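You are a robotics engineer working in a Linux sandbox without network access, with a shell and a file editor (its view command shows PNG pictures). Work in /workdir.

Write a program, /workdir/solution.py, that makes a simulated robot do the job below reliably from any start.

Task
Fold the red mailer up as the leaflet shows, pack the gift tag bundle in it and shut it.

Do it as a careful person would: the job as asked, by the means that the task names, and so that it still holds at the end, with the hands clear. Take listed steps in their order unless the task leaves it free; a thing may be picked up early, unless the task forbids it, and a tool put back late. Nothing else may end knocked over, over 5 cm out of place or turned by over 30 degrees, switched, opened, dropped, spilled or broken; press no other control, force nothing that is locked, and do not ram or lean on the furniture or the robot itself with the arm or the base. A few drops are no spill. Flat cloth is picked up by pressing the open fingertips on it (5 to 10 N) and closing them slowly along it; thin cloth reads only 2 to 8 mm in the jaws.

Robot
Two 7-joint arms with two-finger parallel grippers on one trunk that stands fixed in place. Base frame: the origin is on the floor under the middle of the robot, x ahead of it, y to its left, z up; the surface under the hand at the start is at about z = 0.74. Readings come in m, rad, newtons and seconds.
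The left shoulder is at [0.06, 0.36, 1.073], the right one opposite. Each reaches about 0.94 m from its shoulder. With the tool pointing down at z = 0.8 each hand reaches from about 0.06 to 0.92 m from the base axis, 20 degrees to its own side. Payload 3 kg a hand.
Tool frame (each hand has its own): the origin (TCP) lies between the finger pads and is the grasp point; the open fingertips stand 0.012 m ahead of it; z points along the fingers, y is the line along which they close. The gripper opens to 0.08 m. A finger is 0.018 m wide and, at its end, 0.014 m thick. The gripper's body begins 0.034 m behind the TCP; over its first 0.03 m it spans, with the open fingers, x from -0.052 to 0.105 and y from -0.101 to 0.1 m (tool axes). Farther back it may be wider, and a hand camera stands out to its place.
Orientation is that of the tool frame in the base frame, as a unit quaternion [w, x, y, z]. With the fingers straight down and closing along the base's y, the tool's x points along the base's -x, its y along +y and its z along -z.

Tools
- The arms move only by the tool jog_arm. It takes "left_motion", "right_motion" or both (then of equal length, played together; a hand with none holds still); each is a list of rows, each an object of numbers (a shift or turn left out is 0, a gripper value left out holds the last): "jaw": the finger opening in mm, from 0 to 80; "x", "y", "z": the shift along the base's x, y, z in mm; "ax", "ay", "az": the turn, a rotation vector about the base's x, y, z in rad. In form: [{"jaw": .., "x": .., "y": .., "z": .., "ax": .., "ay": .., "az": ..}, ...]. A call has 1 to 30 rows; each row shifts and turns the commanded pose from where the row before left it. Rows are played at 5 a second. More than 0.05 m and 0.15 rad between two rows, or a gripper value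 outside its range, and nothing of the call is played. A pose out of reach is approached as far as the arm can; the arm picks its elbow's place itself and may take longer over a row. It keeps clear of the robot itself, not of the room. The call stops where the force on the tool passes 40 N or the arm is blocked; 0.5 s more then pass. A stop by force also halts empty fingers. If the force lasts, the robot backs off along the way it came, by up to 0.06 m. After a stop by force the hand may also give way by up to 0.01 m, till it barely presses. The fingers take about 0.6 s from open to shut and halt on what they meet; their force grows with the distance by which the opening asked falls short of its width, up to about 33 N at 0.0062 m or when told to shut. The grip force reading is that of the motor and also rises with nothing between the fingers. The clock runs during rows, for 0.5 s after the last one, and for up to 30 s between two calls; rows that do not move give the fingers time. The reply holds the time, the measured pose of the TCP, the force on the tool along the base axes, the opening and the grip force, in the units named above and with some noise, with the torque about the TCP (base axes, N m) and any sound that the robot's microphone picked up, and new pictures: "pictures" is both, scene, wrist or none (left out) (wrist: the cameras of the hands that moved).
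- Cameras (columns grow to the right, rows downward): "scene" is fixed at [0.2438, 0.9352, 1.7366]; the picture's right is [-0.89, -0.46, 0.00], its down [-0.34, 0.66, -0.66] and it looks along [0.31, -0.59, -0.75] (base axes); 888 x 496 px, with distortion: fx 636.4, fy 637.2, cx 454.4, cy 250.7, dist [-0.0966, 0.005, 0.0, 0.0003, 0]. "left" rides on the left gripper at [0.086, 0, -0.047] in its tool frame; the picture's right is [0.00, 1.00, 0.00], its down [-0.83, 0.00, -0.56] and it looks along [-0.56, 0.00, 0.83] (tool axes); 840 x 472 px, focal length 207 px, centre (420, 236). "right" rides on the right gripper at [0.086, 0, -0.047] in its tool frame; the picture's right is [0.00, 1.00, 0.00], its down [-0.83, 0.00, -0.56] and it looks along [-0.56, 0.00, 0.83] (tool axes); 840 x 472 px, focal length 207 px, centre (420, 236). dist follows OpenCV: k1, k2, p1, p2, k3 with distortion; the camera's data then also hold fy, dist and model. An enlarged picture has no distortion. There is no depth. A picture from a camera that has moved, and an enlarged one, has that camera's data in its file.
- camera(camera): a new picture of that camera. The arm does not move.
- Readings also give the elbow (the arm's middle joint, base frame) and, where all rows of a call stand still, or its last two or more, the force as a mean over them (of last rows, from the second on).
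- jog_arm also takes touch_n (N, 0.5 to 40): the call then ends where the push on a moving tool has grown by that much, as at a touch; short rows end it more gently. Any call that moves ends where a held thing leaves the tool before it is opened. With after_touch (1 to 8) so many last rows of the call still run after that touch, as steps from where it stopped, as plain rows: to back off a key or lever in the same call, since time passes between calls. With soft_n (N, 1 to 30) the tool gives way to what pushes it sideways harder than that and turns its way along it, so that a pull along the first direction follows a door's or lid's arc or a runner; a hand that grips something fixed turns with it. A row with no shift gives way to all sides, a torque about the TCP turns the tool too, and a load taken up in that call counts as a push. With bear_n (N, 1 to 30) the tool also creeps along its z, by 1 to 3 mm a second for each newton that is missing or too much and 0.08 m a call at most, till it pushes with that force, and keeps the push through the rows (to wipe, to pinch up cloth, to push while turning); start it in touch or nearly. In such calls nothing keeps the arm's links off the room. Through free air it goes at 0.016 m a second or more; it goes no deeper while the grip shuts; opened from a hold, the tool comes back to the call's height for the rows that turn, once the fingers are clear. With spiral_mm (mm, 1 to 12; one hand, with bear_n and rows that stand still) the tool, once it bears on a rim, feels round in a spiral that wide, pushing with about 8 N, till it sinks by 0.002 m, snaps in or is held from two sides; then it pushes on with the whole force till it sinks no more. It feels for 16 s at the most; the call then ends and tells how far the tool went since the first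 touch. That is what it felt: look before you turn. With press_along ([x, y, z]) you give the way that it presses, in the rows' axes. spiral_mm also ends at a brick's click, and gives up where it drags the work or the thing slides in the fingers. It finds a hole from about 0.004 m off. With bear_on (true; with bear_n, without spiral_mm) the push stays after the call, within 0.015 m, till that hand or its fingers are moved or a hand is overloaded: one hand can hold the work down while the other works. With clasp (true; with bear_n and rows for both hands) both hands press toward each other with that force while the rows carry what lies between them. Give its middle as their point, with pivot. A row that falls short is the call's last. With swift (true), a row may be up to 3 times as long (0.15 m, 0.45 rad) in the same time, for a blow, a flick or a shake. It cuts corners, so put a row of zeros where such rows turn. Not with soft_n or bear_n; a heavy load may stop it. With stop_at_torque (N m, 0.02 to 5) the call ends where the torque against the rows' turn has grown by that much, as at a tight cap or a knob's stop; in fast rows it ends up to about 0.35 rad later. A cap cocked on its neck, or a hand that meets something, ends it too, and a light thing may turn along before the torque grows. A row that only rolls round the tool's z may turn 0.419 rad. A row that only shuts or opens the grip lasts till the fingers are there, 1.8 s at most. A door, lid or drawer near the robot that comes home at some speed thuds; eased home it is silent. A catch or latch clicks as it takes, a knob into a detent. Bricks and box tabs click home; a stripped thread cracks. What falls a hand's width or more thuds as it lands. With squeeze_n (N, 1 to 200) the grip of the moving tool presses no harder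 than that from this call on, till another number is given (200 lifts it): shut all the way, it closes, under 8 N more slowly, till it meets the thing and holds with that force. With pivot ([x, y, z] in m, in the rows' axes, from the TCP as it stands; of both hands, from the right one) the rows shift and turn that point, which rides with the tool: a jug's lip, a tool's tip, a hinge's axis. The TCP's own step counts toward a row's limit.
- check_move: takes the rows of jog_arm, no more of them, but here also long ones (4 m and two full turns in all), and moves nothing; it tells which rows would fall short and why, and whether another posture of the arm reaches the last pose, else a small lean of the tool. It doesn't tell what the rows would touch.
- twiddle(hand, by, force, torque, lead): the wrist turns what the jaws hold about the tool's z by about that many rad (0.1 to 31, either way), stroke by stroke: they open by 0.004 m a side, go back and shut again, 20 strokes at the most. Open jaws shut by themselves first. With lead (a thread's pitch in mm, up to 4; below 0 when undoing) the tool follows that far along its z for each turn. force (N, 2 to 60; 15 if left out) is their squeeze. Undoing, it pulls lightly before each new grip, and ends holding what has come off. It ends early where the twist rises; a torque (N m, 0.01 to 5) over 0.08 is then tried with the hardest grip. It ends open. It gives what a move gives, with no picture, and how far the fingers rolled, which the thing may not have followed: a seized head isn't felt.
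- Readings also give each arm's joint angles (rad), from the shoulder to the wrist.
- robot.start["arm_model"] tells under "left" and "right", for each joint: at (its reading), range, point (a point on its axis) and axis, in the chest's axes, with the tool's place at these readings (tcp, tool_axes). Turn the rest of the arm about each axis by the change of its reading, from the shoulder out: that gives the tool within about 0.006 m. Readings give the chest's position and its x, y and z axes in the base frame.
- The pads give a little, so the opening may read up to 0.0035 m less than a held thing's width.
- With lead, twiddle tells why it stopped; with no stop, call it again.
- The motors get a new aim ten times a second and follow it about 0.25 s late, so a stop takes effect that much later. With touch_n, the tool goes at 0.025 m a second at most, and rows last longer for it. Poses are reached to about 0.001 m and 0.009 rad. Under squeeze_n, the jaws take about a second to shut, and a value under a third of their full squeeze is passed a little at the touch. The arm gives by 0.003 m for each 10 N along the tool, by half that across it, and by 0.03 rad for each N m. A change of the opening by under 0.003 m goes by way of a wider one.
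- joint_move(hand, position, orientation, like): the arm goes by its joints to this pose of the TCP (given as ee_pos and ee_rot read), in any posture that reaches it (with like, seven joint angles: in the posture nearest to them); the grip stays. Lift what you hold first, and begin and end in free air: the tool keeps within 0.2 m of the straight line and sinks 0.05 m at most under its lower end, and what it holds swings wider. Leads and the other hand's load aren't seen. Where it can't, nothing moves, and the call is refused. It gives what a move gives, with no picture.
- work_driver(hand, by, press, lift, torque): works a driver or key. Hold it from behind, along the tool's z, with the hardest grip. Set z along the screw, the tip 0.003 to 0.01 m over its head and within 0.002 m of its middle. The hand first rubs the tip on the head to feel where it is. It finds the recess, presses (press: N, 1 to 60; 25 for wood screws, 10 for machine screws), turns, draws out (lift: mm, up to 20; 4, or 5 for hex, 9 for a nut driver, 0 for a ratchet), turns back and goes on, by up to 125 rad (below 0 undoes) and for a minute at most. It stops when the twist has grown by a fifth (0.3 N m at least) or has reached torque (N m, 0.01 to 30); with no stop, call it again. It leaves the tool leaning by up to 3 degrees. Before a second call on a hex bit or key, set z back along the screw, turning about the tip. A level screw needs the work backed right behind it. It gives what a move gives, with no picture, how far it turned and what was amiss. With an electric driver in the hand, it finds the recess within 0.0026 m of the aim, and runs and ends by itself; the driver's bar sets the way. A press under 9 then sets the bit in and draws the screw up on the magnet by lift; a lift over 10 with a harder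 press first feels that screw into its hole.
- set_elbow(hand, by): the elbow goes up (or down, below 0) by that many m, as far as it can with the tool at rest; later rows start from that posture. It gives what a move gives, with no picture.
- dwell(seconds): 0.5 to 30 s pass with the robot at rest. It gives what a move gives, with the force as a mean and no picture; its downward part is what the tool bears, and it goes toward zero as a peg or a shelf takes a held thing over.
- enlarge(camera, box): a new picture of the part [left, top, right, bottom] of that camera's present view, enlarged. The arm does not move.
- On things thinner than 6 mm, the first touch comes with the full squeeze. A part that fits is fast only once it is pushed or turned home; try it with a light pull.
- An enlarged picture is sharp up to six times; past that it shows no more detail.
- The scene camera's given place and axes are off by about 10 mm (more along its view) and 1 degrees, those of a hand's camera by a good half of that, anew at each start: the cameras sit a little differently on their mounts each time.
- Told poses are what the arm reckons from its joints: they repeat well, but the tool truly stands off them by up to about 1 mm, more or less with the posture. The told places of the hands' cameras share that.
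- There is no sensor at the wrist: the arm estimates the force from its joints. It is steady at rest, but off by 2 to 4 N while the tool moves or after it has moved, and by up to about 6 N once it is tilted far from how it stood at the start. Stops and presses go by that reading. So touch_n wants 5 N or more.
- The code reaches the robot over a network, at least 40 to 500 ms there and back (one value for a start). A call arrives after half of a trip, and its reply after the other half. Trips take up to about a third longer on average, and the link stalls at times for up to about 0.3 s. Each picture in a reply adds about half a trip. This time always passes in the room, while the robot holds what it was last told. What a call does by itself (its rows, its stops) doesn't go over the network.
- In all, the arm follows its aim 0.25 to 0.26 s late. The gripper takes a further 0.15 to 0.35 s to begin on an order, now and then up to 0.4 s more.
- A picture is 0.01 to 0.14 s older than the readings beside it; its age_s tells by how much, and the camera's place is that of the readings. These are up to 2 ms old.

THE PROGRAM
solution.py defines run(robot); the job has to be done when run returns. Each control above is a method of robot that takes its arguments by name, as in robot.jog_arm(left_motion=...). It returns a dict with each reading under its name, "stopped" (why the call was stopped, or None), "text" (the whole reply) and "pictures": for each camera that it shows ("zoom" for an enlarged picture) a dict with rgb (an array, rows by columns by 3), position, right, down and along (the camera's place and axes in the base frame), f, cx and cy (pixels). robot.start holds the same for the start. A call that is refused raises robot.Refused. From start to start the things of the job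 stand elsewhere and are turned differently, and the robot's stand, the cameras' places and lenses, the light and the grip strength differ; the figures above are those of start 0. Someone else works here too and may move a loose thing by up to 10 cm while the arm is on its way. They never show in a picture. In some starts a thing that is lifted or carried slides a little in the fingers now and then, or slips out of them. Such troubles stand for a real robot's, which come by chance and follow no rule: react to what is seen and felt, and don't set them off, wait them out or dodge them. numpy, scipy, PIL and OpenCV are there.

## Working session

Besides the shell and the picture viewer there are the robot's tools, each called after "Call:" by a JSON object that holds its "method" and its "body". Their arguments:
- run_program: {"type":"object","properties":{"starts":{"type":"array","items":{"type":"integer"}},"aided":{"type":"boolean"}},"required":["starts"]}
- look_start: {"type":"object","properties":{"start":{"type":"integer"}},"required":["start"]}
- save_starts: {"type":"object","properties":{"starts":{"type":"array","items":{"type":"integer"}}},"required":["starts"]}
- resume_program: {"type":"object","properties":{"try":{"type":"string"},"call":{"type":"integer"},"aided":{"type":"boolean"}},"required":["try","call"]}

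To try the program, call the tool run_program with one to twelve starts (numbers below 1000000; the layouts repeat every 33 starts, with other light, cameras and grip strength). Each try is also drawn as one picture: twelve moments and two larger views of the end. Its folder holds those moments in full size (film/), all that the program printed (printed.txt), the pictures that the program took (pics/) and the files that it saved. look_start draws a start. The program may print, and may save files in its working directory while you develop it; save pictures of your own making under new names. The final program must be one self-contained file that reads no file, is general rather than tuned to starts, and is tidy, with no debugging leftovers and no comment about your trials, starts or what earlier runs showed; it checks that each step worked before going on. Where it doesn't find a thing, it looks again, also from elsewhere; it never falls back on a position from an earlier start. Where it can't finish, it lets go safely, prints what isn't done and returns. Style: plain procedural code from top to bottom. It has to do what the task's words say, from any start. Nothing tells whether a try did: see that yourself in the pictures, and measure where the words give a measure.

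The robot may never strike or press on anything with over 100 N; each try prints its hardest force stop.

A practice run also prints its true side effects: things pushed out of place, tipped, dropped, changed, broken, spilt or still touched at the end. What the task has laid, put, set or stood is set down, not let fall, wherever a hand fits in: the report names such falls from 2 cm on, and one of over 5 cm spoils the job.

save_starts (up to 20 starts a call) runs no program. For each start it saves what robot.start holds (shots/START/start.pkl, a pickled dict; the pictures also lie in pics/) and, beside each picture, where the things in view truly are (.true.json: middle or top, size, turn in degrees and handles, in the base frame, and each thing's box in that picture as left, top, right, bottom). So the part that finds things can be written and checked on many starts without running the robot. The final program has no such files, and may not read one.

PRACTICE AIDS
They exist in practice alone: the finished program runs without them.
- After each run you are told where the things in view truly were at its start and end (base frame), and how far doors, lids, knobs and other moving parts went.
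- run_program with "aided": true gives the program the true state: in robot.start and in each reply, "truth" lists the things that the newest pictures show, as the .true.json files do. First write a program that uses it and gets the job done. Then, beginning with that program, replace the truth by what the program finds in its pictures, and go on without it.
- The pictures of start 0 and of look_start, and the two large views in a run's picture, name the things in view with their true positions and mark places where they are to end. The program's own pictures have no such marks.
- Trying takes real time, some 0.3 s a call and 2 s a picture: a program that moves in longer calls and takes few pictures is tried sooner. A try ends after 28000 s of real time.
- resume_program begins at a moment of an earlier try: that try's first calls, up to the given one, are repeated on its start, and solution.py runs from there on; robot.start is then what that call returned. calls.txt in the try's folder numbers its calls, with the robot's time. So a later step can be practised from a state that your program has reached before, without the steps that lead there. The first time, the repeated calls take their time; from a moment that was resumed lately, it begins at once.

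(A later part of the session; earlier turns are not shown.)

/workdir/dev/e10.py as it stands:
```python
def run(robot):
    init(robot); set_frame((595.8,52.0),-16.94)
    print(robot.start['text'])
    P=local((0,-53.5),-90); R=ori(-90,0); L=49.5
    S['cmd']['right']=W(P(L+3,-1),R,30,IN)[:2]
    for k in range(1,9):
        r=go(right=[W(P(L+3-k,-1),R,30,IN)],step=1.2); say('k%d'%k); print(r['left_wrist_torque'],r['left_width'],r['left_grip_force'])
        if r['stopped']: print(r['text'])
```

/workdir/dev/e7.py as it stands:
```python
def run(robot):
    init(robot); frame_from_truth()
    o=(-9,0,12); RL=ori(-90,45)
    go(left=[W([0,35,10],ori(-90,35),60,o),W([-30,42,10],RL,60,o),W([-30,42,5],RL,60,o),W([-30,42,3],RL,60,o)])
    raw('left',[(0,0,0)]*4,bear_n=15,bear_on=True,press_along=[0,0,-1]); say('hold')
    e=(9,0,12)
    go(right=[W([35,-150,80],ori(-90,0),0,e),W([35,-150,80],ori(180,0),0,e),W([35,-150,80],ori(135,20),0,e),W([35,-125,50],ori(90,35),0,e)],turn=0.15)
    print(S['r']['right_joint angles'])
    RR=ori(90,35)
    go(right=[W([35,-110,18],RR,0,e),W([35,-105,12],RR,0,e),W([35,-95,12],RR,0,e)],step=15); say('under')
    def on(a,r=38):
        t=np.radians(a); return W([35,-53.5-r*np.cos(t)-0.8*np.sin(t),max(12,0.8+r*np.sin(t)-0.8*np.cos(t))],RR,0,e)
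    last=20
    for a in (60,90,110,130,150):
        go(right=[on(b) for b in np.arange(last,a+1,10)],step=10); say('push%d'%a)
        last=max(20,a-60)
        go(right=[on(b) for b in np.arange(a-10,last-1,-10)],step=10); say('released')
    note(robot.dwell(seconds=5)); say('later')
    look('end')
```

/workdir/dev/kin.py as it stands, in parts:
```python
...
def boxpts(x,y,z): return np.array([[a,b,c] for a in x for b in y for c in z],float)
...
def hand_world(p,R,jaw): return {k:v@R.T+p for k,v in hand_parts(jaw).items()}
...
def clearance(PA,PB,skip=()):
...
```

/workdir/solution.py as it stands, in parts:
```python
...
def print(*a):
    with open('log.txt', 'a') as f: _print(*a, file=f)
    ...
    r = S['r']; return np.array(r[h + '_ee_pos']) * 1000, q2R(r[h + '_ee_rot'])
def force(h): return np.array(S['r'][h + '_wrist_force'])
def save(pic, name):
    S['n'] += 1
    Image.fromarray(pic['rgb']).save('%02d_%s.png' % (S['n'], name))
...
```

View /tmp/m.png

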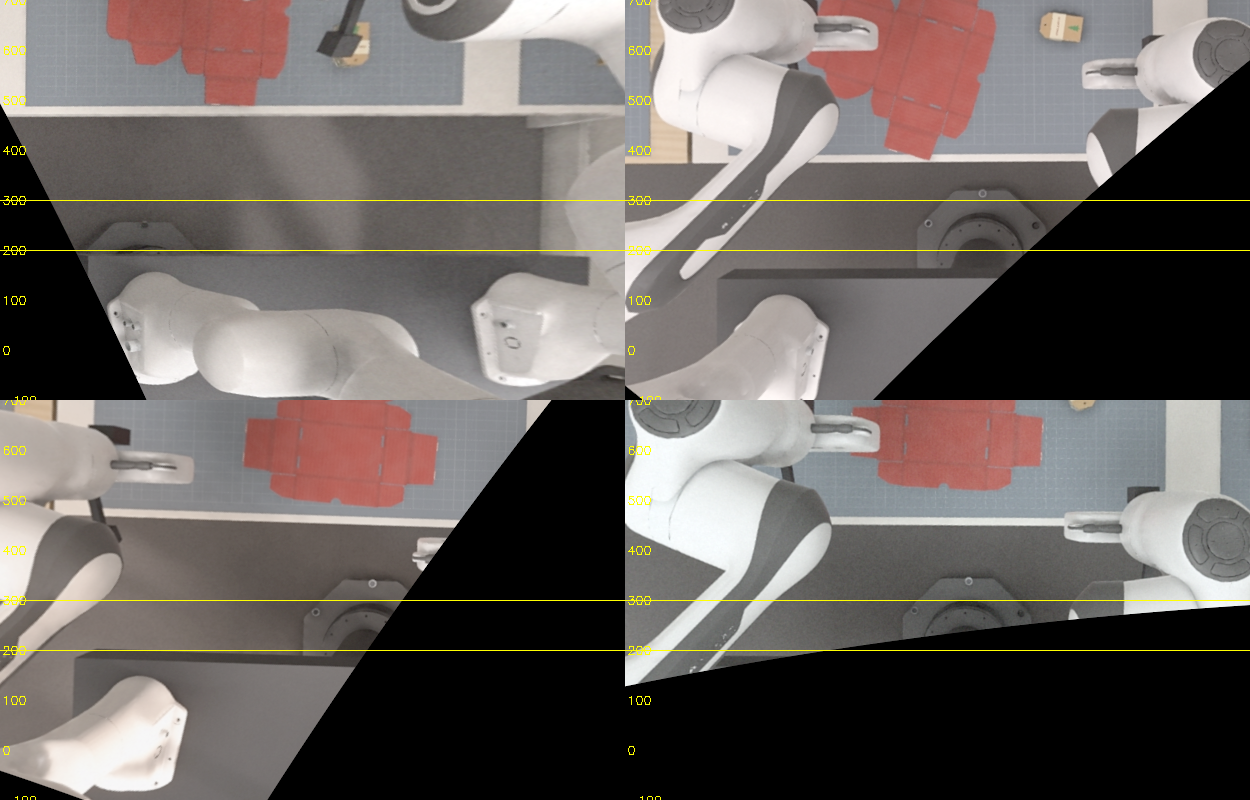

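```bash
mkdir -p /workdir/src; cd /workdir; cat > src/a_core.py <<'EOF'
"""Fold a roll-end mailer, pack the gift tag bundle in it and shut it.

Lengths are in mm and angles in degrees; heights count from the mat.  A pose on the mat is
(x, y, yaw).  Mailer axes: u runs along the front wall, v from the front wall to the lid.
"""
import cv2
import numpy as np
from scipy.optimize import least_squares
from scipy.spatial.transform import Rotation

MAT = 740.0                      # height of the mat in the base frame
HANDS = ('left', 'right')
NOSE = (-9, 0, 12)               # fingertip edge away from the hand camera (tool frame)
HEEL = (9, 0, 12)                # fingertip edge on the camera's side
TIP = (0, 0, 12)
TCP = (0, 0, 0)

aim = {}                         # commanded (position, rotation) of each hand
now = {}                         # newest readings


class Unfinished(Exception):
    """A step did not work out; the text says what is not done."""


# ---------------------------------------------------------------- moving

def turn(axis, degrees):
    return Rotation.from_euler(axis, degrees, degrees=True).as_matrix()


def wrap(degrees):
    return (degrees + 180) % 360 - 180


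def place(pose, point):
    """A point given in the axes of a pose on the mat, in the base frame."""
    return np.array([pose[0], pose[1], MAT]) + turn('z', pose[2]) @ np.array(point, float)


def way(pose, point, az, lean=0, roll=0, spot=TIP, jaw=None):
    """Waypoint that puts a spot of the tool on a point.

    The fingers point down with the camera toward az; lean tips the wrist toward the
    camera, roll tips it toward the tool's y.
    """
    rot = turn('z', pose[2] + az) @ turn('y', lean) @ turn('x', roll) @ np.diag([1.0, -1, -1])
    return place(pose, point) - rot @ np.array(spot, float), rot, jaw


def measured(hand):
    w, x, y, z = now[hand + '_ee_rot']
    return np.array(now[hand + '_ee_pos']) * 1000, Rotation.from_quat([x, y, z, w]).as_matrix()


def rows_between(start, end, count):
    shift = (end[0] - start[0]) / count
    spin = Rotation.from_matrix(end[1] @ start[1].T).as_rotvec() / count
    row = dict(zip(('x', 'y', 'z', 'ax', 'ay', 'az'), map(float, [*shift, *spin])))
    if end[2] is not None:
        row['jaw'] = float(end[2])
    return [row] * count


def move(robot, ways, step=45, spin=0.14, **options):
    """Run one or both hands through their waypoints; False if the move was cut short."""
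    paths = {hand: [aim[hand], *points] for hand, points in ways.items()}
    rows = {hand: [] for hand in ways}
    for i in range(1, min(map(len, paths.values()))):
        size = max(max(np.linalg.norm(path[i][0] - path[i - 1][0]) / step,
                       Rotation.from_matrix(path[i][1] @ path[i - 1][1].T).magnitude() / spin)
                   for path in paths.values())
        for hand, path in paths.items():
            rows[hand] += rows_between(path[i - 1], path[i], max(1, int(np.ceil(size - 1e-6))))
    for first in range(0, min(map(len, rows.values())), 30):
        now.update(robot.jog_arm(**{hand + '_motion': rows[hand][first:first + 30] for hand in ways}, **options))
        check_reply(ways) #dev
        if now['stopped']:
            aim.update({hand: measured(hand) for hand in HANDS})
            return False
    for hand, path in paths.items():
        aim[hand] = path[-1][:2]
        if np.linalg.norm(measured(hand)[0] - aim[hand][0]) > 15:
            log('SHORT', hand, measured(hand)[0] - aim[hand][0], now['text']) #dev
            aim[hand] = measured(hand)
            return False
    return True


def shifted(hand, shift, jaw=None):
    return aim[hand][0] + shift, aim[hand][1], jaw


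def raised(hand, height, jaw=None):
    """The hand's present pose, lifted until the TCP is at least that high."""
    return shifted(hand, [0, 0, max(0.0, MAT + height - aim[hand][0][2])], jaw)


def swing(hand, goal):
    """Waypoints to a goal that turn the hand through the side its last joint can reach."""
    middle = 100 if hand == 'left' else -100
    start = aim[hand]
    headings = [middle + wrap(np.degrees(np.arctan2(-rot[0, 1], rot[1, 1])) + 180 - middle) for rot in (start[1], goal[1])]
    tilts = [Rotation.from_matrix(turn('z', -az) @ rot) for az, rot in zip(headings, (start[1], goal[1]))]
    bend = (tilts[1] * tilts[0].inv()).as_rotvec()
    return [(start[0] + t * (goal[0] - start[0]),
             turn('z', headings[0] + t * (headings[1] - headings[0])) @ (Rotation.from_rotvec(t * bend) * tilts[0]).as_matrix(),
             goal[2]) for t in ((1 / 3, 2 / 3, 1) if abs(headings[1] - headings[0]) > 100 else (1,))]

EOF
cat > dev/aid.py <<'EOF'

# ---------------------------------------------------------------- development aids
import builtins
from PIL import Image
np.set_printoptions(precision=1, suppress=True, linewidth=200)
DEV = {'n': 0, 'box': (600, 0, -90), 'th': {}}
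def log(*a):
    with open('log.txt', 'a') as f: builtins.print(*a, file=f)
def f1(v): return '[' + ' '.join('%.1f' % x for x in v) + ']'
def check_reply(ways):
    for t in now.get('truth') or []: DEV['th'][t['name']] = t
    if now['stopped']: log('STOPPED', now['stopped'][:110])
    for l in now['text'].split('\n'):
        if any(k in l for k in ('sound', 'click', 'heard', 'short', 'slid', 'left the')): log('   >', l[:200])
def short(n): return ''.join(w[0] if w not in ('wing', 'wall') else w[:2] for w in n.split()[2:])
def ang(n): return DEV['th']['red mailer ' + n]['now']
def say(tag, box=None):
    if box is not None: DEV['box'] = box
    box = DEV['box']; B = turn('z', box[2]); c = place(box, (0, 0, 0))
    tr = now.get('truth') or []
    a = ' '.join(sorted('%s=%.0f' % (short(t['name']), t['now']) for t in tr if 'now' in t and abs(t['now']) > 0.9))
    m = [t for t in tr if t['name'] == 'red mailer']
    mm = (f1(B.T @ (np.array(m[0]['centre']) * 1000 - c)) + ' y%.0f t%.0f' % (wrap(m[0]['yaw'] - box[2]), m[0]['tilt'])) if m else ''
    hs = ''
    for h in HANDS:
        p, R = measured(h); q = B.T @ (p + R @ np.array(TIP, float) - c)
        if q[2] < 230: hs += ' %s%s f%s' % (h[0].upper(), f1(q), '[' + ' '.join('%.0f' % x for x in B.T @ np.array(now[h + '_wrist_force'])) + ']') + (' w%.1f' % (1000 * now[h + '_width']) if now[h + '_grip_force'] > 4 else '')
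    log('%s #%d t=%.0f%s | %s %s' % (tag, DEV.get('calls', 0), now['t'], hs, a, mm))
PIV = {'': (0, 0), 'back wall': (0, 53.5), 'front wall': (0, -53.5), 'left outer wall': (-85.85, 0), 'right outer wall': (85.85, 0)}
def true_box(robot, guess=None):
    if getattr(robot, 'dry', False): return tuple(guess if guess is not None else robot.box)
    A, Bp = [], []; seen = {}
    for cam in ('scene', 'left', 'right'):
        now.update(robot.enlarge(camera=cam, box=[0, 0, 888, 496] if cam == 'scene' else [0, 0, 840, 472]) if cam != 'scene' else robot.camera(camera='scene'))
        for t in now.get('truth') or []: seen[t['name']] = t
        if sum(('red mailer ' + k).strip() in seen for k in PIV) >= 3 and 'red mailer' in seen: break
    DEV['th'].update(seen)
    for k, p in PIV.items():
        n = ('red mailer ' + k).strip()
        if n in seen: A.append(p); Bp.append(np.array(seen[n]['pivot' if k else 'centre'][:2]) * 1000)
    if len(A) < 2: log('truth: too few'); return guess
    A = np.array(A, float); Bp = np.array(Bp); a0 = A - A.mean(0); b0 = Bp - Bp.mean(0)
    a = np.degrees(np.arctan2((a0[:, 0] * b0[:, 1] - a0[:, 1] * b0[:, 0]).sum(), (a0 * b0).sum()))
    c = Bp.mean(0) - turn('z', a)[:2, :2] @ A.mean(0)
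    log('true box', f1([*c, a]), '' if guess is None else 'off ' + f1([c[0] - guess[0], c[1] - guess[1], wrap(a - guess[2])]))
    DEV['box'] = (c[0], c[1], a)
    return (c[0], c[1], a)
def pix(pic, P):
    d = np.atleast_2d(P) / 1000 - pic['position']
    x = d @ pic['right'] / (d @ pic['along']); y = d @ pic['down'] / (d @ pic['along'])
    if pic.get('dist') is not None:
        k1, k2 = pic['dist'][:2]; r2 = x * x + y * y; g = 1 + k1 * r2 + k2 * r2 * r2; x, y = x * g, y * g
    return np.column_stack([pic['cx'] + pic['f'] * x, pic['cy'] + pic.get('fy', pic['f']) * y])
def snap(robot, name, cam='scene', at=(0, 0, 30), half=80):
    if getattr(robot, 'dry', False): return
    if cam == 'scene':
        if 'scenepic' not in DEV: DEV['scenepic'] = robot.camera(camera='scene')['pictures']['scene']
        pic = DEV['scenepic']
    else:
        p, R = measured(cam); pic = dict(position=(p + R @ np.array([86, 0, -47.])) / 1000, right=R[:, 1], down=R @ [-0.8275, 0, -0.5615], along=R @ [-0.5615, 0, 0.8275], f=206.8, cx=420, cy=236)
    c = pix(pic, place(DEV['box'], at))[0]
    w, h = (888, 496) if cam == 'scene' else (840, 472)
    hw = min(half * 16 / 9, w / 2); cx = np.clip(c[0], hw, w - hw); cy = np.clip(c[1], half, h - half)
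    r = robot.enlarge(camera=cam, box=[int(cx - hw), int(cy - half), int(cx + hw), int(cy + half)])
    now.update(r); DEV['n'] += 1
    Image.fromarray(r['pictures']['zoom']['rgb']).save('%02d_%s.png' % (DEV['n'], name))
class Counted:
    def __init__(s, robot): s._r = robot
    def __getattr__(s, n):
        f = getattr(s._r, n)
        if n in ('jog_arm', 'camera', 'enlarge', 'dwell', 'check_move', 'joint_move', 'set_elbow'):
            def g(**k):
                DEV['calls'] = DEV.get('calls', 0) + 1; return f(**k)
            return g
        return f
def begin(robot):
    now.update(robot.start); aim.update({h: measured(h) for h in HANDS})
    for t in now.get('truth') or []: DEV['th'][t['name']] = t
    return Counted(robot)
EOF
cat > dev/dry.py <<'EOF'
"""kinematic dry run of a built program: reach, joint margins, arm-arm and table clearance per call"""
import sys, numpy as np, pickle, os
sys.path.insert(0, '/workdir/dev'); import kin
from scipy.spatial.transform import Rotation as Rot
def segdist(a, b, c, d):
    t = np.linspace(0, 1, 12)[:, None]; P = a + t * (b - a); Q = c + t * (d - c)
    return np.sqrt(((P[:, None] - Q[None]) ** 2).sum(-1)).min()
def ball(c, r):
    k = np.arange(26) + .5; z = 1 - 2 * k / 26; a = k * 2.39996
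    return c + 1.05 * r * np.c_[np.sqrt(1 - z * z) * np.cos(a), np.sqrt(1 - z * z) * np.sin(a), z]
def arm_parts(h, q, jaw):
    P, R, pts, axs = kin.fk(h, q, True); parts = kin.hand_world(P, R, jaw)
    w = pts[5]; a6 = axs[5]; a5 = axs[4] * np.sign((w - pts[3]) @ axs[4])
    parts['wrist'] = np.vstack([ball(w - a6 * 10, 52), ball(w + a6 * 75, 50)])
    parts['wrist2'] = np.vstack([ball(w, 50), ball(P - R[:, 2] * 207, 48)])
    parts['fore'] = np.vstack([ball(w + a6 * 75, 45), ball(w - a5 * 250, 60)])
    parts['elbow'] = np.vstack([ball(w - a5 * 250, 62), ball(pts[3], 75)])
    return parts
class Refused(Exception): pass
class Dry:
    dry = True; Refused = Refused
    def __init__(s, k=15, edge=390, box=None, verbose=True):
        st = pickle.load(open('/workdir/shots/%d/start.pkl' % k, 'rb')); s.edge = edge; s.verbose = verbose
        s.q = {h: np.array(st[h + '_joint angles']) for h in ('left', 'right')}
        s.pose = {h: kin.fk(h, s.q[h]) for h in s.q}; s.jaw = {h: 80. for h in s.q}; s.t = 0; s.n = 0; s.box = box
        s.start = s.reply(); s.worst = {}; s.obst = None
    def reply(s):
        r = dict(t=s.t, stopped=None, text='', pictures={})
        for h in s.q:
            p, R = s.pose[h]; x, y, z, w = Rot.from_matrix(R).as_quat()
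            r.update({h + '_ee_pos': p / 1000, h + '_ee_rot': [w, x, y, z], h + '_wrist_force': [0, 0, 0], h + '_wrist_torque': [0, 0, 0], h + '_width': s.jaw[h] / 1000, h + '_grip_force': 0, h + '_joint angles': s.q[h]})
        return r
    def dwell(s, seconds): s.t += seconds; return s.reply()
    def jog_arm(s, left_motion=None, right_motion=None, **kw):
        rows = {h: m for h, m in (('left', left_motion), ('right', right_motion)) if m}; s.n += 1
        N = len(next(iter(rows.values()))); res = dict(arms=(999, ''), table=(999, ''), joint=(9, ''), reach=(0, ''))
        for i in range(N):
            for h, m in rows.items():
                r = m[i]; p, R = s.pose[h]; d = np.array([r.get(k, 0) for k in 'xyz']); a = np.array([r.get(k, 0) for k in ('ax', 'ay', 'az')])
                assert np.linalg.norm(d) <= 50.01 and np.linalg.norm(a) <= 0.1501
                s.pose[h] = (p + d, Rot.from_rotvec(a).as_matrix() @ R); s.jaw[h] = r.get('jaw', s.jaw[h])
                s.q[h], err, mar = kin.ik(h, *s.pose[h], s.q[h])
                j = int(np.argmin(np.minimum(s.q[h] - kin.LO, kin.HI - s.q[h])))
                res['joint'] = min(res['joint'], (round(mar, 2), '%s j%d' % (h[0], j + 1))); res['reach'] = min(res['reach'], (-round(err), h[0]))
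            if i % 2 and i != N - 1: continue
            A = {h: arm_parts(h, s.q[h], s.jaw[h]) for h in s.q}
            d, pair = kin.clearance(A['left'], A['right']); res['arms'] = min(res['arms'], (round(d), '%s/%s' % pair))
            slabs = dict(table=kin.boxpts((s.edge, s.edge + 600), (-900, 900), (600, 740)), stand=kin.boxpts((-200, 185), (-520, 520), (600, 745)),
                         leaflet=np.array([[x, y, z] for y in (-400, 500) for x, z in ((s.edge + 440, 740), (s.edge + 560, 1020), (s.edge + 600, 740))], float))
            for h in rows:
                d, pair = kin.clearance(A[h], slabs, skip=(('f+', 'table'), ('f-', 'table'))); res['table'] = min(res['table'], (round(d), '%s %s/%s' % (h[0], *pair)))
        s.t += N * 0.2 + 0.7
        bad = res['arms'][0] < 20 or res['table'][0] < 12 or res['joint'][0] < 0.12 or res['reach'][0] < -1
        if s.verbose or bad: print('%s call %d rows %d %s' % ('!!' if bad else '  ', s.n, N, ' '.join('%s=%s(%s)' % (k, *v) for k, v in res.items() if k != 'reach' or v[0])))
        return s.reply()
def load(path='/workdir/solution.py'):
    g = {}; exec(compile(open(path).read(), path, 'exec'), g); g['log'] = print; return g
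EOF
cat > dev/build.sh <<'EOF'
#!/bin/bash
# development build: sources + aids + experiment
cd /workdir; cat src/*.py dev/aid.py "${@/#/dev/}" > solution.py
EOF
chmod +x dev/build.sh
cat > src/c_steps.py <<'EOF'

# ---------------------------------------------------------------- folding

def travel(robot, hand, goal, height=150):
    """Up, across and turned, to above a waypoint."""
    above = (np.array([*goal[0][:2], max(goal[0][2], MAT + height)]), goal[1], goal[2])
    move(robot, {hand: [raised(hand, height)]}) if aim[hand][0][2] < MAT + height - 1 else None
    return move(robot, {hand: swing(hand, above)})


def park(robot, hand, table):
    side = 1 if hand == 'left' else -1
    travel(robot, hand, way((table['edge'] + 110, table['y'] + side * 380, 0), (0, 0, 230), 180, jaw=80), 230)


def press(robot, hand, pose, point, az, lean, jaw, depth):
    """Set the fingertips on the card and push on by depth, about 2 N for each mm."""
    def at(z):
        return way(pose, (*point, z), az, lean, spot=HEEL if lean else TIP, jaw=jaw)
    travel(robot, hand, at(0))
    move(robot, {hand: [at(12)]})
    return move(robot, {hand: [at(3), at(1), at(2 - depth)]}, step=3)


def lift_off(robot, hand, height=150):
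    move(robot, {hand: [shifted(hand, [0, 0, 4]), shifted(hand, [0, 0, 12]), raised(hand, height)]})


def drag(robot, hand, box, stations, az, lean=0):
    """Slide the blank through poses under a light press of both fingertips on its base."""
    press(robot, hand, box, (0, 0), az, lean, 80, 2.2)
    say('pressed', box) #dev
    poses = [np.array(box, float)]
    for station in stations:
        count = int(abs(station[2] - poses[-1][2]) // 30) + 1
        poses += list(np.linspace(poses[-1], station, count + 1)[1:])
    done = move(robot, {hand: [way(pose, (0, 0, -0.2), az, lean, spot=HEEL if lean else TIP) for pose in poses[1:]]}, step=8, spin=0.08)
    say('dragged', stations[-1]) #dev
    lift_off(robot, hand)
    return done


def raise_back_wall(robot, box):
    press(robot, 'right', box, (-172, 0), 180, 15, 70, 6)
    say('hold', box) #dev

    def at(v, z, lean):
        return way(box, (0, v, z), 90, lean, spot=NOSE, jaw=20)

    def on(angle, radius, lean):
        return at(53.5 + radius * np.cos(np.radians(angle)), 0.8 + radius * np.sin(np.radians(angle)), lean)
    travel(robot, 'left', at(270, 0, 30), 100)
    move(robot, {'left': [at(270, -24, 30), at(241, -24, 30)]}, step=25)
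    say('under') #dev
    for part in ([at(240, 0, 33), at(232, 40, 45)], [at(205, 75, 52), at(175, 95, 58)], [at(140, 90, 60), at(115, 70, 57)], [at(92, 52, 48), on(60, 42, 40)], [on(80, 39, 38), on(100, 38, 36)], [on(120, 38, 33), on(140, 38, 27)]): #dev
        move(robot, {'left': part}, step=12); say('lift') #dev
    for a in (148, 154, 158):
        move(robot, {'left': [on(a, 38, 24)]}, step=3); say('crease %d' % a) #dev
    move(robot, {'left': [on(140, 38, 27), on(120, 38, 33), on(100, 39, 36), on(80, 41, 38), at(95, 42, 38), at(130, 60, 38)]}, step=12)
    say('released') #dev
    lift_off(robot, 'right')


def raise_front_wall(robot, box):
    press(robot, 'left', box, (-90, 2), -90, 0, 80, 7)
    say('hold', box) #dev

    def at(v, z, lean):
        return way(box, (58, v, z), -90, lean, spot=NOSE, jaw=0)

    def on(angle, radius, lean):
        return at(-53.5 - radius * np.cos(np.radians(angle)), 0.8 + radius * np.sin(np.radians(angle)), lean)
    travel(robot, 'right', at(-118, 0, 30), 100)
    move(robot, {'right': [at(-118, -24, 30), at(-91, -24, 30)]}, step=25)
    say('under') #dev
    for part in ([at(-92, 0, 30), on(25, 39, 30)], [on(45, 38, 30), on(65, 38, 30), on(90, 38, 30)], [on(115, 38, 30), on(140, 38, 27)]): #dev
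        move(robot, {'right': part}, step=8); say('lift') #dev
    for a in (148, 154, 158):
        move(robot, {'right': [on(a, 38, 24)]}, step=3); say('crease %d' % a) #dev
    move(robot, {'right': [on(140, 38, 27), on(120, 38, 30), on(100, 39, 30), on(80, 41, 30), at(-85, 45, 30), at(-110, 70, 30)]}, step=12)
    say('released') #dev
    lift_off(robot, 'left')

EOF
cat > dev/x1.py <<'EOF'
def run(robot):
    robot = begin(robot)
    table = dict(edge=getattr(robot, 'edge', 390), y=getattr(robot, 'y0', 110))
    box = true_box(robot)
    park(robot, 'right', table)
    goal = (table['edge'] + 212, table['y'], 90)
    d = 90 - box[2]
    drag(robot, 'left', box, [(table['edge'] + 170, table['y'], box[2]), (table['edge'] + 170, table['y'], 90), goal], 100 - d / 2 - box[2])
    park(robot, 'left', table)
    box = true_box(robot, goal)
    raise_back_wall(robot, box)
    park(robot, 'left', table)
    park(robot, 'right', table)
    box = true_box(robot, box); snap(robot, 'back')
EOF
dev/build.sh x1.py; cat > /tmp/d.py <<'EOF'
import sys; sys.path.insert(0,'/workdir/dev'); import dry
for edge,y0,v in ((390,110,True),(390,-40,False),(550,130,False)):
    print('----',edge,y0)
    g=dry.load(); r=dry.Dry(15,edge,(edge+205,52,-17),v); r.y0=y0
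    if not v: g['say']=lambda *a:None
    g['run'](r)
EOF
python3 /tmp/d.py | cut -c1-150
```

```text
---- 390 110
   call 1 rows 2 arms=255(body/body) table=273(r body/table) joint=0.53(r j4)
   call 2 rows 18 arms=177(l6/body) table=185(l body/table) joint=0.95(l j4)
   call 3 rows 3 arms=177(l6/body) table=59(l body/table) joint=1.03(l j2)
   call 4 rows 5 arms=177(l6/body) table=46(l body/table) joint=1.0(l j2)
pressed #4 t=8 L[0.0 -0.0 -0.2] f[0 0 0] |  
   call 5 rows 30 arms=182(l6/body) table=46(l body/table) joint=0.9(l j4)
   call 6 rows 9 arms=224(grip/body) table=46(l body/table) joint=0.9(l j4)
dragged #6 t=18 L[-0.0 0.0 -0.2] f[0 0 0] |  
   call 7 rows 5 arms=184(body/body) table=50(l body/table) joint=0.99(l j4)
   call 8 rows 2 arms=182(body/body) table=225(l body/table) joint=1.01(l j4)
   call 9 rows 9 arms=220(body/body) table=266(l body/table) joint=0.56(l j4)
   call 10 rows 12 arms=393(body/wrist) table=171(r cam/table) joint=0.54(r j4)
   call 11 rows 3 arms=381(body/wrist) table=47(r cam/table) joint=0.97(r j6)
   call 12 rows 6 arms=381(body/wrist) table=31(r cam/table) joint=0.95(r j6)
hold #12 t=29 R[-163.3 -0.0 -1.7] f[0 0 0] |  
!! call 13 rows 10 arms=156(body/wrist) table=93(l cam/stand) joint=-0.37(l j7)
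!! call 14 rows 7 arms=146(wrist/fore) table=0(l cam/stand) joint=-0.55(l j7)
under #14 t=34 L[-0.0 248.8 -28.5] f[0 0 0] R[-163.3 -0.0 -1.7] f[0 0 0] |  
!! call 15 rows 6 arms=167(body/body) table=28(l cam/stand) joint=0.11(l j5)
lift #15 t=36 L[-0.0 238.4 33.6] f[0 0 0] R[-163.3 -0.0 -1.7] f[0 0 0] |  
!! call 16 rows 7 arms=112(body/wrist) table=48(l cam/stand) joint=0.02(l j5)
lift #16 t=38 L[-0.0 179.8 87.4] f[0 0 0] R[-163.3 -0.0 -1.7] f[0 0 0] |  
!! call 17 rows 6 arms=83(body/body) table=18(l cam/table) joint=0.01(l j5)
lift #17 t=40 L[-0.0 119.9 62.5] f[0 0 0] R[-163.3 -0.0 -1.7] f[0 0 0] |  
!! call 18 rows 5 arms=59(body/body) table=15(l cam/table) joint=0.1(l j5)
lift #18 t=42 L[-0.0 81.4 31.4] f[0 0 0] R[-163.3 -0.0 -1.7] f[0 0 0] |  
!! call 19 rows 4 arms=37(grip/wrist) table=19(l cam/table) joint=-0.09(l j7)
lift #19 t=43 L[-0.0 54.2 32.9] f[0 0 0] R[-163.3 -0.0 -1.7] f[0 0 0] |  
!! call 20 rows 4 arms=32(grip/wrist) table=26(l cam/table) joint=-0.09(l j7)
lift #20 t=45 L[-0.0 32.4 21.1] f[0 0 0] R[-163.3 -0.0 -1.7] f[0 0 0] |  
   call 21 rows 2 arms=30(body/block) table=32(l cam/table) joint=0.15(l j7)
crease 148 #21 t=46 L[-0.0 29.5 17.3] f[0 0 0] R[-163.3 -0.0 -1.7] f[0 0 0] |  
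   call 22 rows 2 arms=28(body/block) table=29(l cam/table) joint=0.23(l j7)
crease 154 #22 t=47 L[-0.0 27.6 13.8] f[0 0 0] R[-163.3 -0.0 -1.7] f[0 0 0] |  
   call 23 rows 1 arms=27(body/block) table=27(l cam/table) joint=0.23(l j7)
crease 158 #23 t=48 L[-0.0 26.5 11.4] f[0 0 0] R[-163.3 -0.0 -1.7] f[0 0 0] |  
!! call 24 rows 14 arms=33(grip/wrist) table=24(l cam/table) joint=-0.09(l j7)
released #24 t=51 L[-0.0 137.1 54.5] f[0 0 0] R[-163.3 -0.0 -1.7] f[0 0 0] |  
   call 25 rows 5 arms=76(body/body) table=35(r cam/table) joint=0.96(r j6)
   call 26 rows 4 arms=66(body/wrist) table=92(l cam/table) joint=0.23(l j2)
   call 27 rows 9 arms=86(body/wrist) table=220(l cam/table) joint=0.23(l j2)
   call 28 rows 2 arms=399(body/wrist) table=204(r body/leaflet) joint=1.01(r j4)
   call 29 rows 12 arms=420(body/wrist) table=231(r body/leaflet) joint=0.53(r j4)
---- 390 -40
!! call 13 rows 10 arms=166(wrist/fore) table=93(l cam/stand) joint=-0.14(l j7)
!! call 14 rows 7 arms=147(wrist/fore) table=0(l cam/stand) joint=-0.47(l j7)
!! call 15 rows 6 arms=162(wrist/wrist) table=28(l cam/stand) joint=-0.03(l j7)
!! call 16 rows 7 arms=126(body/wrist) table=48(l cam/stand) joint=0.01(l j7)
!! call 17 rows 6 arms=83(body/body) table=18(l cam/table) joint=0.06(l j7)
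!! call 18 rows 5 arms=59(body/body) table=15(l cam/table) joint=-0.22(l j7)
!! call 19 rows 4 arms=42(grip/wrist) table=19(l cam/table) joint=-0.19(l j7)
!! call 20 rows 4 arms=26(grip/wrist) table=26(l cam/table) joint=-0.02(l j7)
!! call 24 rows 14 arms=26(grip/wrist) table=24(l cam/table) joint=-0.26(l j7)
!! call 26 rows 4 arms=71(body/wrist) table=92(l cam/table) joint=-0.15(l j7)
---- 550 130
!! call 13 rows 10 arms=155(body/wrist) table=157(l body/table) joint=-0.09(l j7)
!! call 14 rows 7 arms=168(body/body) table=50(l body/table) joint=-0.16(l j7)
!! call 15 rows 6 arms=167(body/body) table=56(l body/table) joint=0.04(l j7)
!! call 17 rows 6 arms=83(body/body) table=18(l cam/table) joint=0.09(l j7)
!! call 18 rows 5 arms=59(body/body) table=15(l cam/table) joint=-0.0(l j7)
!! call 19 rows 4 arms=43(grip/wrist) table=19(l cam/table) joint=0.05(l j7)
!! call 24 rows 14 arms=35(body/block) table=24(l cam/table) joint=-0.03(l j7)
!! call 26 rows 4 arms=68(body/wrist) table=92(l cam/table) joint=0.01(l j7)
```

```bash
cd /workdir; ls; ls src dev runs; cat src/a_core.py; cat src/c_steps.py
```

```text
dev
pics
runs
shots
solution.py
src
start0
dev:
aid.py
build.sh
dry.py
e1.py
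e10.py
e11.py
e2.py
e3.py
e4.py
e5.py
e6.py
e7.py
e8.py
e9.py
geom_fit.py
kin.py
lib.py
mk.sh
mont.py
p1.py
poses.pkl
vis.py
x1.py

runs:
003_start0
004_start27
005_start27
006_start27
007_start27
008_start27
009_start15
010_start15
011_start15
012_start15
013_start15
014_start15
015_start15
016_start15
017_start15

src:
a_core.py
c_steps.py
"""Fold a roll-end mailer, pack the gift tag bundle in it and shut it.

Lengths are in mm and angles in degrees; heights count from the mat.  A pose on the mat is
(x, y, yaw).  Mailer axes: u runs along the front wall, v from the front wall to the lid.
"""
import cv2
import numpy as np
from scipy.optimize import least_squares
from scipy.spatial.transform import Rotation

MAT = 740.0                      # height of the mat in the base frame
HANDS = ('left', 'right')
NOSE = (-9, 0, 12)               # fingertip edge away from the hand camera (tool frame)
HEEL = (9, 0, 12)                # fingertip edge on the camera's side
TIP = (0, 0, 12)
TCP = (0, 0, 0)

aim = {}                         # commanded (position, rotation) of each hand
now = {}                         # newest readings


class Unfinished(Exception):
    """A step did not work out; the text says what is not done."""


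# ---------------------------------------------------------------- moving

def turn(axis, degrees):
    return Rotation.from_euler(axis, degrees, degrees=True).as_matrix()


def wrap(degrees):
    return (degrees + 180) % 360 - 180


def place(pose, point):
    """A point given in the axes of a pose on the mat, in the base frame."""
    return np.array([pose[0], pose[1], MAT]) + turn('z', pose[2]) @ np.array(point, float)


def way(pose, point, az, lean=0, roll=0, spot=TIP, jaw=None):
    """Waypoint that puts a spot of the tool on a point.

    The fingers point down with the camera toward az; lean tips the wrist toward the
    camera, roll tips it toward the tool's y.
    """
    rot = turn('z', pose[2] + az) @ turn('y', lean) @ turn('x', roll) @ np.diag([1.0, -1, -1])
    return place(pose, point) - rot @ np.array(spot, float), rot, jaw


def measured(hand):
    w, x, y, z = now[hand + '_ee_rot']
    return np.array(now[hand + '_ee_pos']) * 1000, Rotation.from_quat([x, y, z, w]).as_matrix()


def rows_between(start, end, count):
    shift = (end[0] - start[0]) / count
    spin = Rotation.from_matrix(end[1] @ start[1].T).as_rotvec() / count
    row = dict(zip(('x', 'y', 'z', 'ax', 'ay', 'az'), map(float, [*shift, *spin])))
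    if end[2] is not None:
        row['jaw'] = float(end[2])
    return [row] * count


def move(robot, ways, step=45, spin=0.14, **options):
    """Run one or both hands through their waypoints; False if the move was cut short."""
    paths = {hand: [aim[hand], *points] for hand, points in ways.items()}
    rows = {hand: [] for hand in ways}
    for i in range(1, min(map(len, paths.values()))):
        size = max(max(np.linalg.norm(path[i][0] - path[i - 1][0]) / step,
                       Rotation.from_matrix(path[i][1] @ path[i - 1][1].T).magnitude() / spin)
                   for path in paths.values())
        for hand, path in paths.items():
            rows[hand] += rows_between(path[i - 1], path[i], max(1, int(np.ceil(size - 1e-6))))
    for first in range(0, min(map(len, rows.values())), 30):
        now.update(robot.jog_arm(**{hand + '_motion': rows[hand][first:first + 30] for hand in ways}, **options))
        check_reply(ways) #dev
        if now['stopped']:
            aim.update({hand: measured(hand) for hand in HANDS})
            return False
    for hand, path in paths.items():
        aim[hand] = path[-1][:2]
        if np.linalg.norm(measured(hand)[0] - aim[hand][0]) > 15:
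            log('SHORT', hand, measured(hand)[0] - aim[hand][0], now['text']) #dev
            aim[hand] = measured(hand)
            return False
    return True


def shifted(hand, shift, jaw=None):
    return aim[hand][0] + shift, aim[hand][1], jaw


def raised(hand, height, jaw=None):
    """The hand's present pose, lifted until the TCP is at least that high."""
    return shifted(hand, [0, 0, max(0.0, MAT + height - aim[hand][0][2])], jaw)


def swing(hand, goal):
    """Waypoints to a goal that turn the hand through the side its last joint can reach."""
    middle = 100 if hand == 'left' else -100
    start = aim[hand]
    headings = [middle + wrap(np.degrees(np.arctan2(-rot[0, 1], rot[1, 1])) + 180 - middle) for rot in (start[1], goal[1])]
    tilts = [Rotation.from_matrix(turn('z', -az) @ rot) for az, rot in zip(headings, (start[1], goal[1]))]
    bend = (tilts[1] * tilts[0].inv()).as_rotvec()
    return [(start[0] + t * (goal[0] - start[0]),
             turn('z', headings[0] + t * (headings[1] - headings[0])) @ (Rotation.from_rotvec(t * bend) * tilts[0]).as_matrix(),
             goal[2]) for t in ((1 / 3, 2 / 3, 1) if abs(headings[1] - headings[0]) > 100 else (1,))]


# ---------------------------------------------------------------- folding

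def travel(robot, hand, goal, height=150):
    """Up, across and turned, to above a waypoint."""
    above = (np.array([*goal[0][:2], max(goal[0][2], MAT + height)]), goal[1], goal[2])
    move(robot, {hand: [raised(hand, height)]}) if aim[hand][0][2] < MAT + height - 1 else None
    return move(robot, {hand: swing(hand, above)})


def park(robot, hand, table):
    side = 1 if hand == 'left' else -1
    travel(robot, hand, way((table['edge'] + 110, table['y'] + side * 380, 0), (0, 0, 230), 180, jaw=80), 230)


def press(robot, hand, pose, point, az, lean, jaw, depth):
    """Set the fingertips on the card and push on by depth, about 2 N for each mm."""
    def at(z):
        return way(pose, (*point, z), az, lean, spot=HEEL if lean else TIP, jaw=jaw)
    travel(robot, hand, at(0))
    move(robot, {hand: [at(12)]})
    return move(robot, {hand: [at(3), at(1), at(2 - depth)]}, step=3)


def lift_off(robot, hand, height=150):
    move(robot, {hand: [shifted(hand, [0, 0, 4]), shifted(hand, [0, 0, 12]), raised(hand, height)]})


def drag(robot, hand, box, stations, az, lean=0):
    """Slide the blank through poses under a light press of both fingertips on its base."""
    press(robot, hand, box, (0, 0), az, lean, 80, 2.2)
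    say('pressed', box) #dev
    poses = [np.array(box, float)]
    for station in stations:
        count = int(abs(station[2] - poses[-1][2]) // 30) + 1
        poses += list(np.linspace(poses[-1], station, count + 1)[1:])
    done = move(robot, {hand: [way(pose, (0, 0, -0.2), az, lean, spot=HEEL if lean else TIP) for pose in poses[1:]]}, step=8, spin=0.08)
    say('dragged', stations[-1]) #dev
    lift_off(robot, hand)
    return done


def raise_back_wall(robot, box):
    press(robot, 'right', box, (-172, 0), 180, 15, 70, 6)
    say('hold', box) #dev

    def at(v, z, lean):
        return way(box, (0, v, z), 90, lean, spot=NOSE, jaw=20)

    def on(angle, radius, lean):
        return at(53.5 + radius * np.cos(np.radians(angle)), 0.8 + radius * np.sin(np.radians(angle)), lean)
    travel(robot, 'left', at(270, 0, 30), 100)
    move(robot, {'left': [at(270, -24, 30), at(241, -24, 30)]}, step=25)
    say('under') #dev
    for part in ([at(240, 0, 33), at(232, 40, 45)], [at(205, 75, 52), at(175, 95, 58)], [at(140, 90, 60), at(115, 70, 57)], [at(92, 52, 48), on(60, 42, 40)], [on(80, 39, 38), on(100, 38, 36)], [on(120, 38, 33), on(140, 38, 27)]): #dev
        move(robot, {'left': part}, step=12); say('lift') #dev
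    for a in (148, 154, 158):
        move(robot, {'left': [on(a, 38, 24)]}, step=3); say('crease %d' % a) #dev
    move(robot, {'left': [on(140, 38, 27), on(120, 38, 33), on(100, 39, 36), on(80, 41, 38), at(95, 42, 38), at(130, 60, 38)]}, step=12)
    say('released') #dev
    lift_off(robot, 'right')


def raise_front_wall(robot, box):
    press(robot, 'left', box, (-90, 2), -90, 0, 80, 7)
    say('hold', box) #dev

    def at(v, z, lean):
        return way(box, (58, v, z), -90, lean, spot=NOSE, jaw=0)

    def on(angle, radius, lean):
        return at(-53.5 - radius * np.cos(np.radians(angle)), 0.8 + radius * np.sin(np.radians(angle)), lean)
    travel(robot, 'right', at(-118, 0, 30), 100)
    move(robot, {'right': [at(-118, -24, 30), at(-91, -24, 30)]}, step=25)
    say('under') #dev
    for part in ([at(-92, 0, 30), on(25, 39, 30)], [on(45, 38, 30), on(65, 38, 30), on(90, 38, 30)], [on(115, 38, 30), on(140, 38, 27)]): #dev
        move(robot, {'right': part}, step=8); say('lift') #dev
    for a in (148, 154, 158):
        move(robot, {'right': [on(a, 38, 24)]}, step=3); say('crease %d' % a) #dev
    move(robot, {'right': [on(140, 38, 27), on(120, 38, 30), on(100, 39, 30), on(80, 41, 30), at(-85, 45, 30), at(-110, 70, 30)]}, step=12)
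    say('released') #dev
    lift_off(robot, 'left')
```

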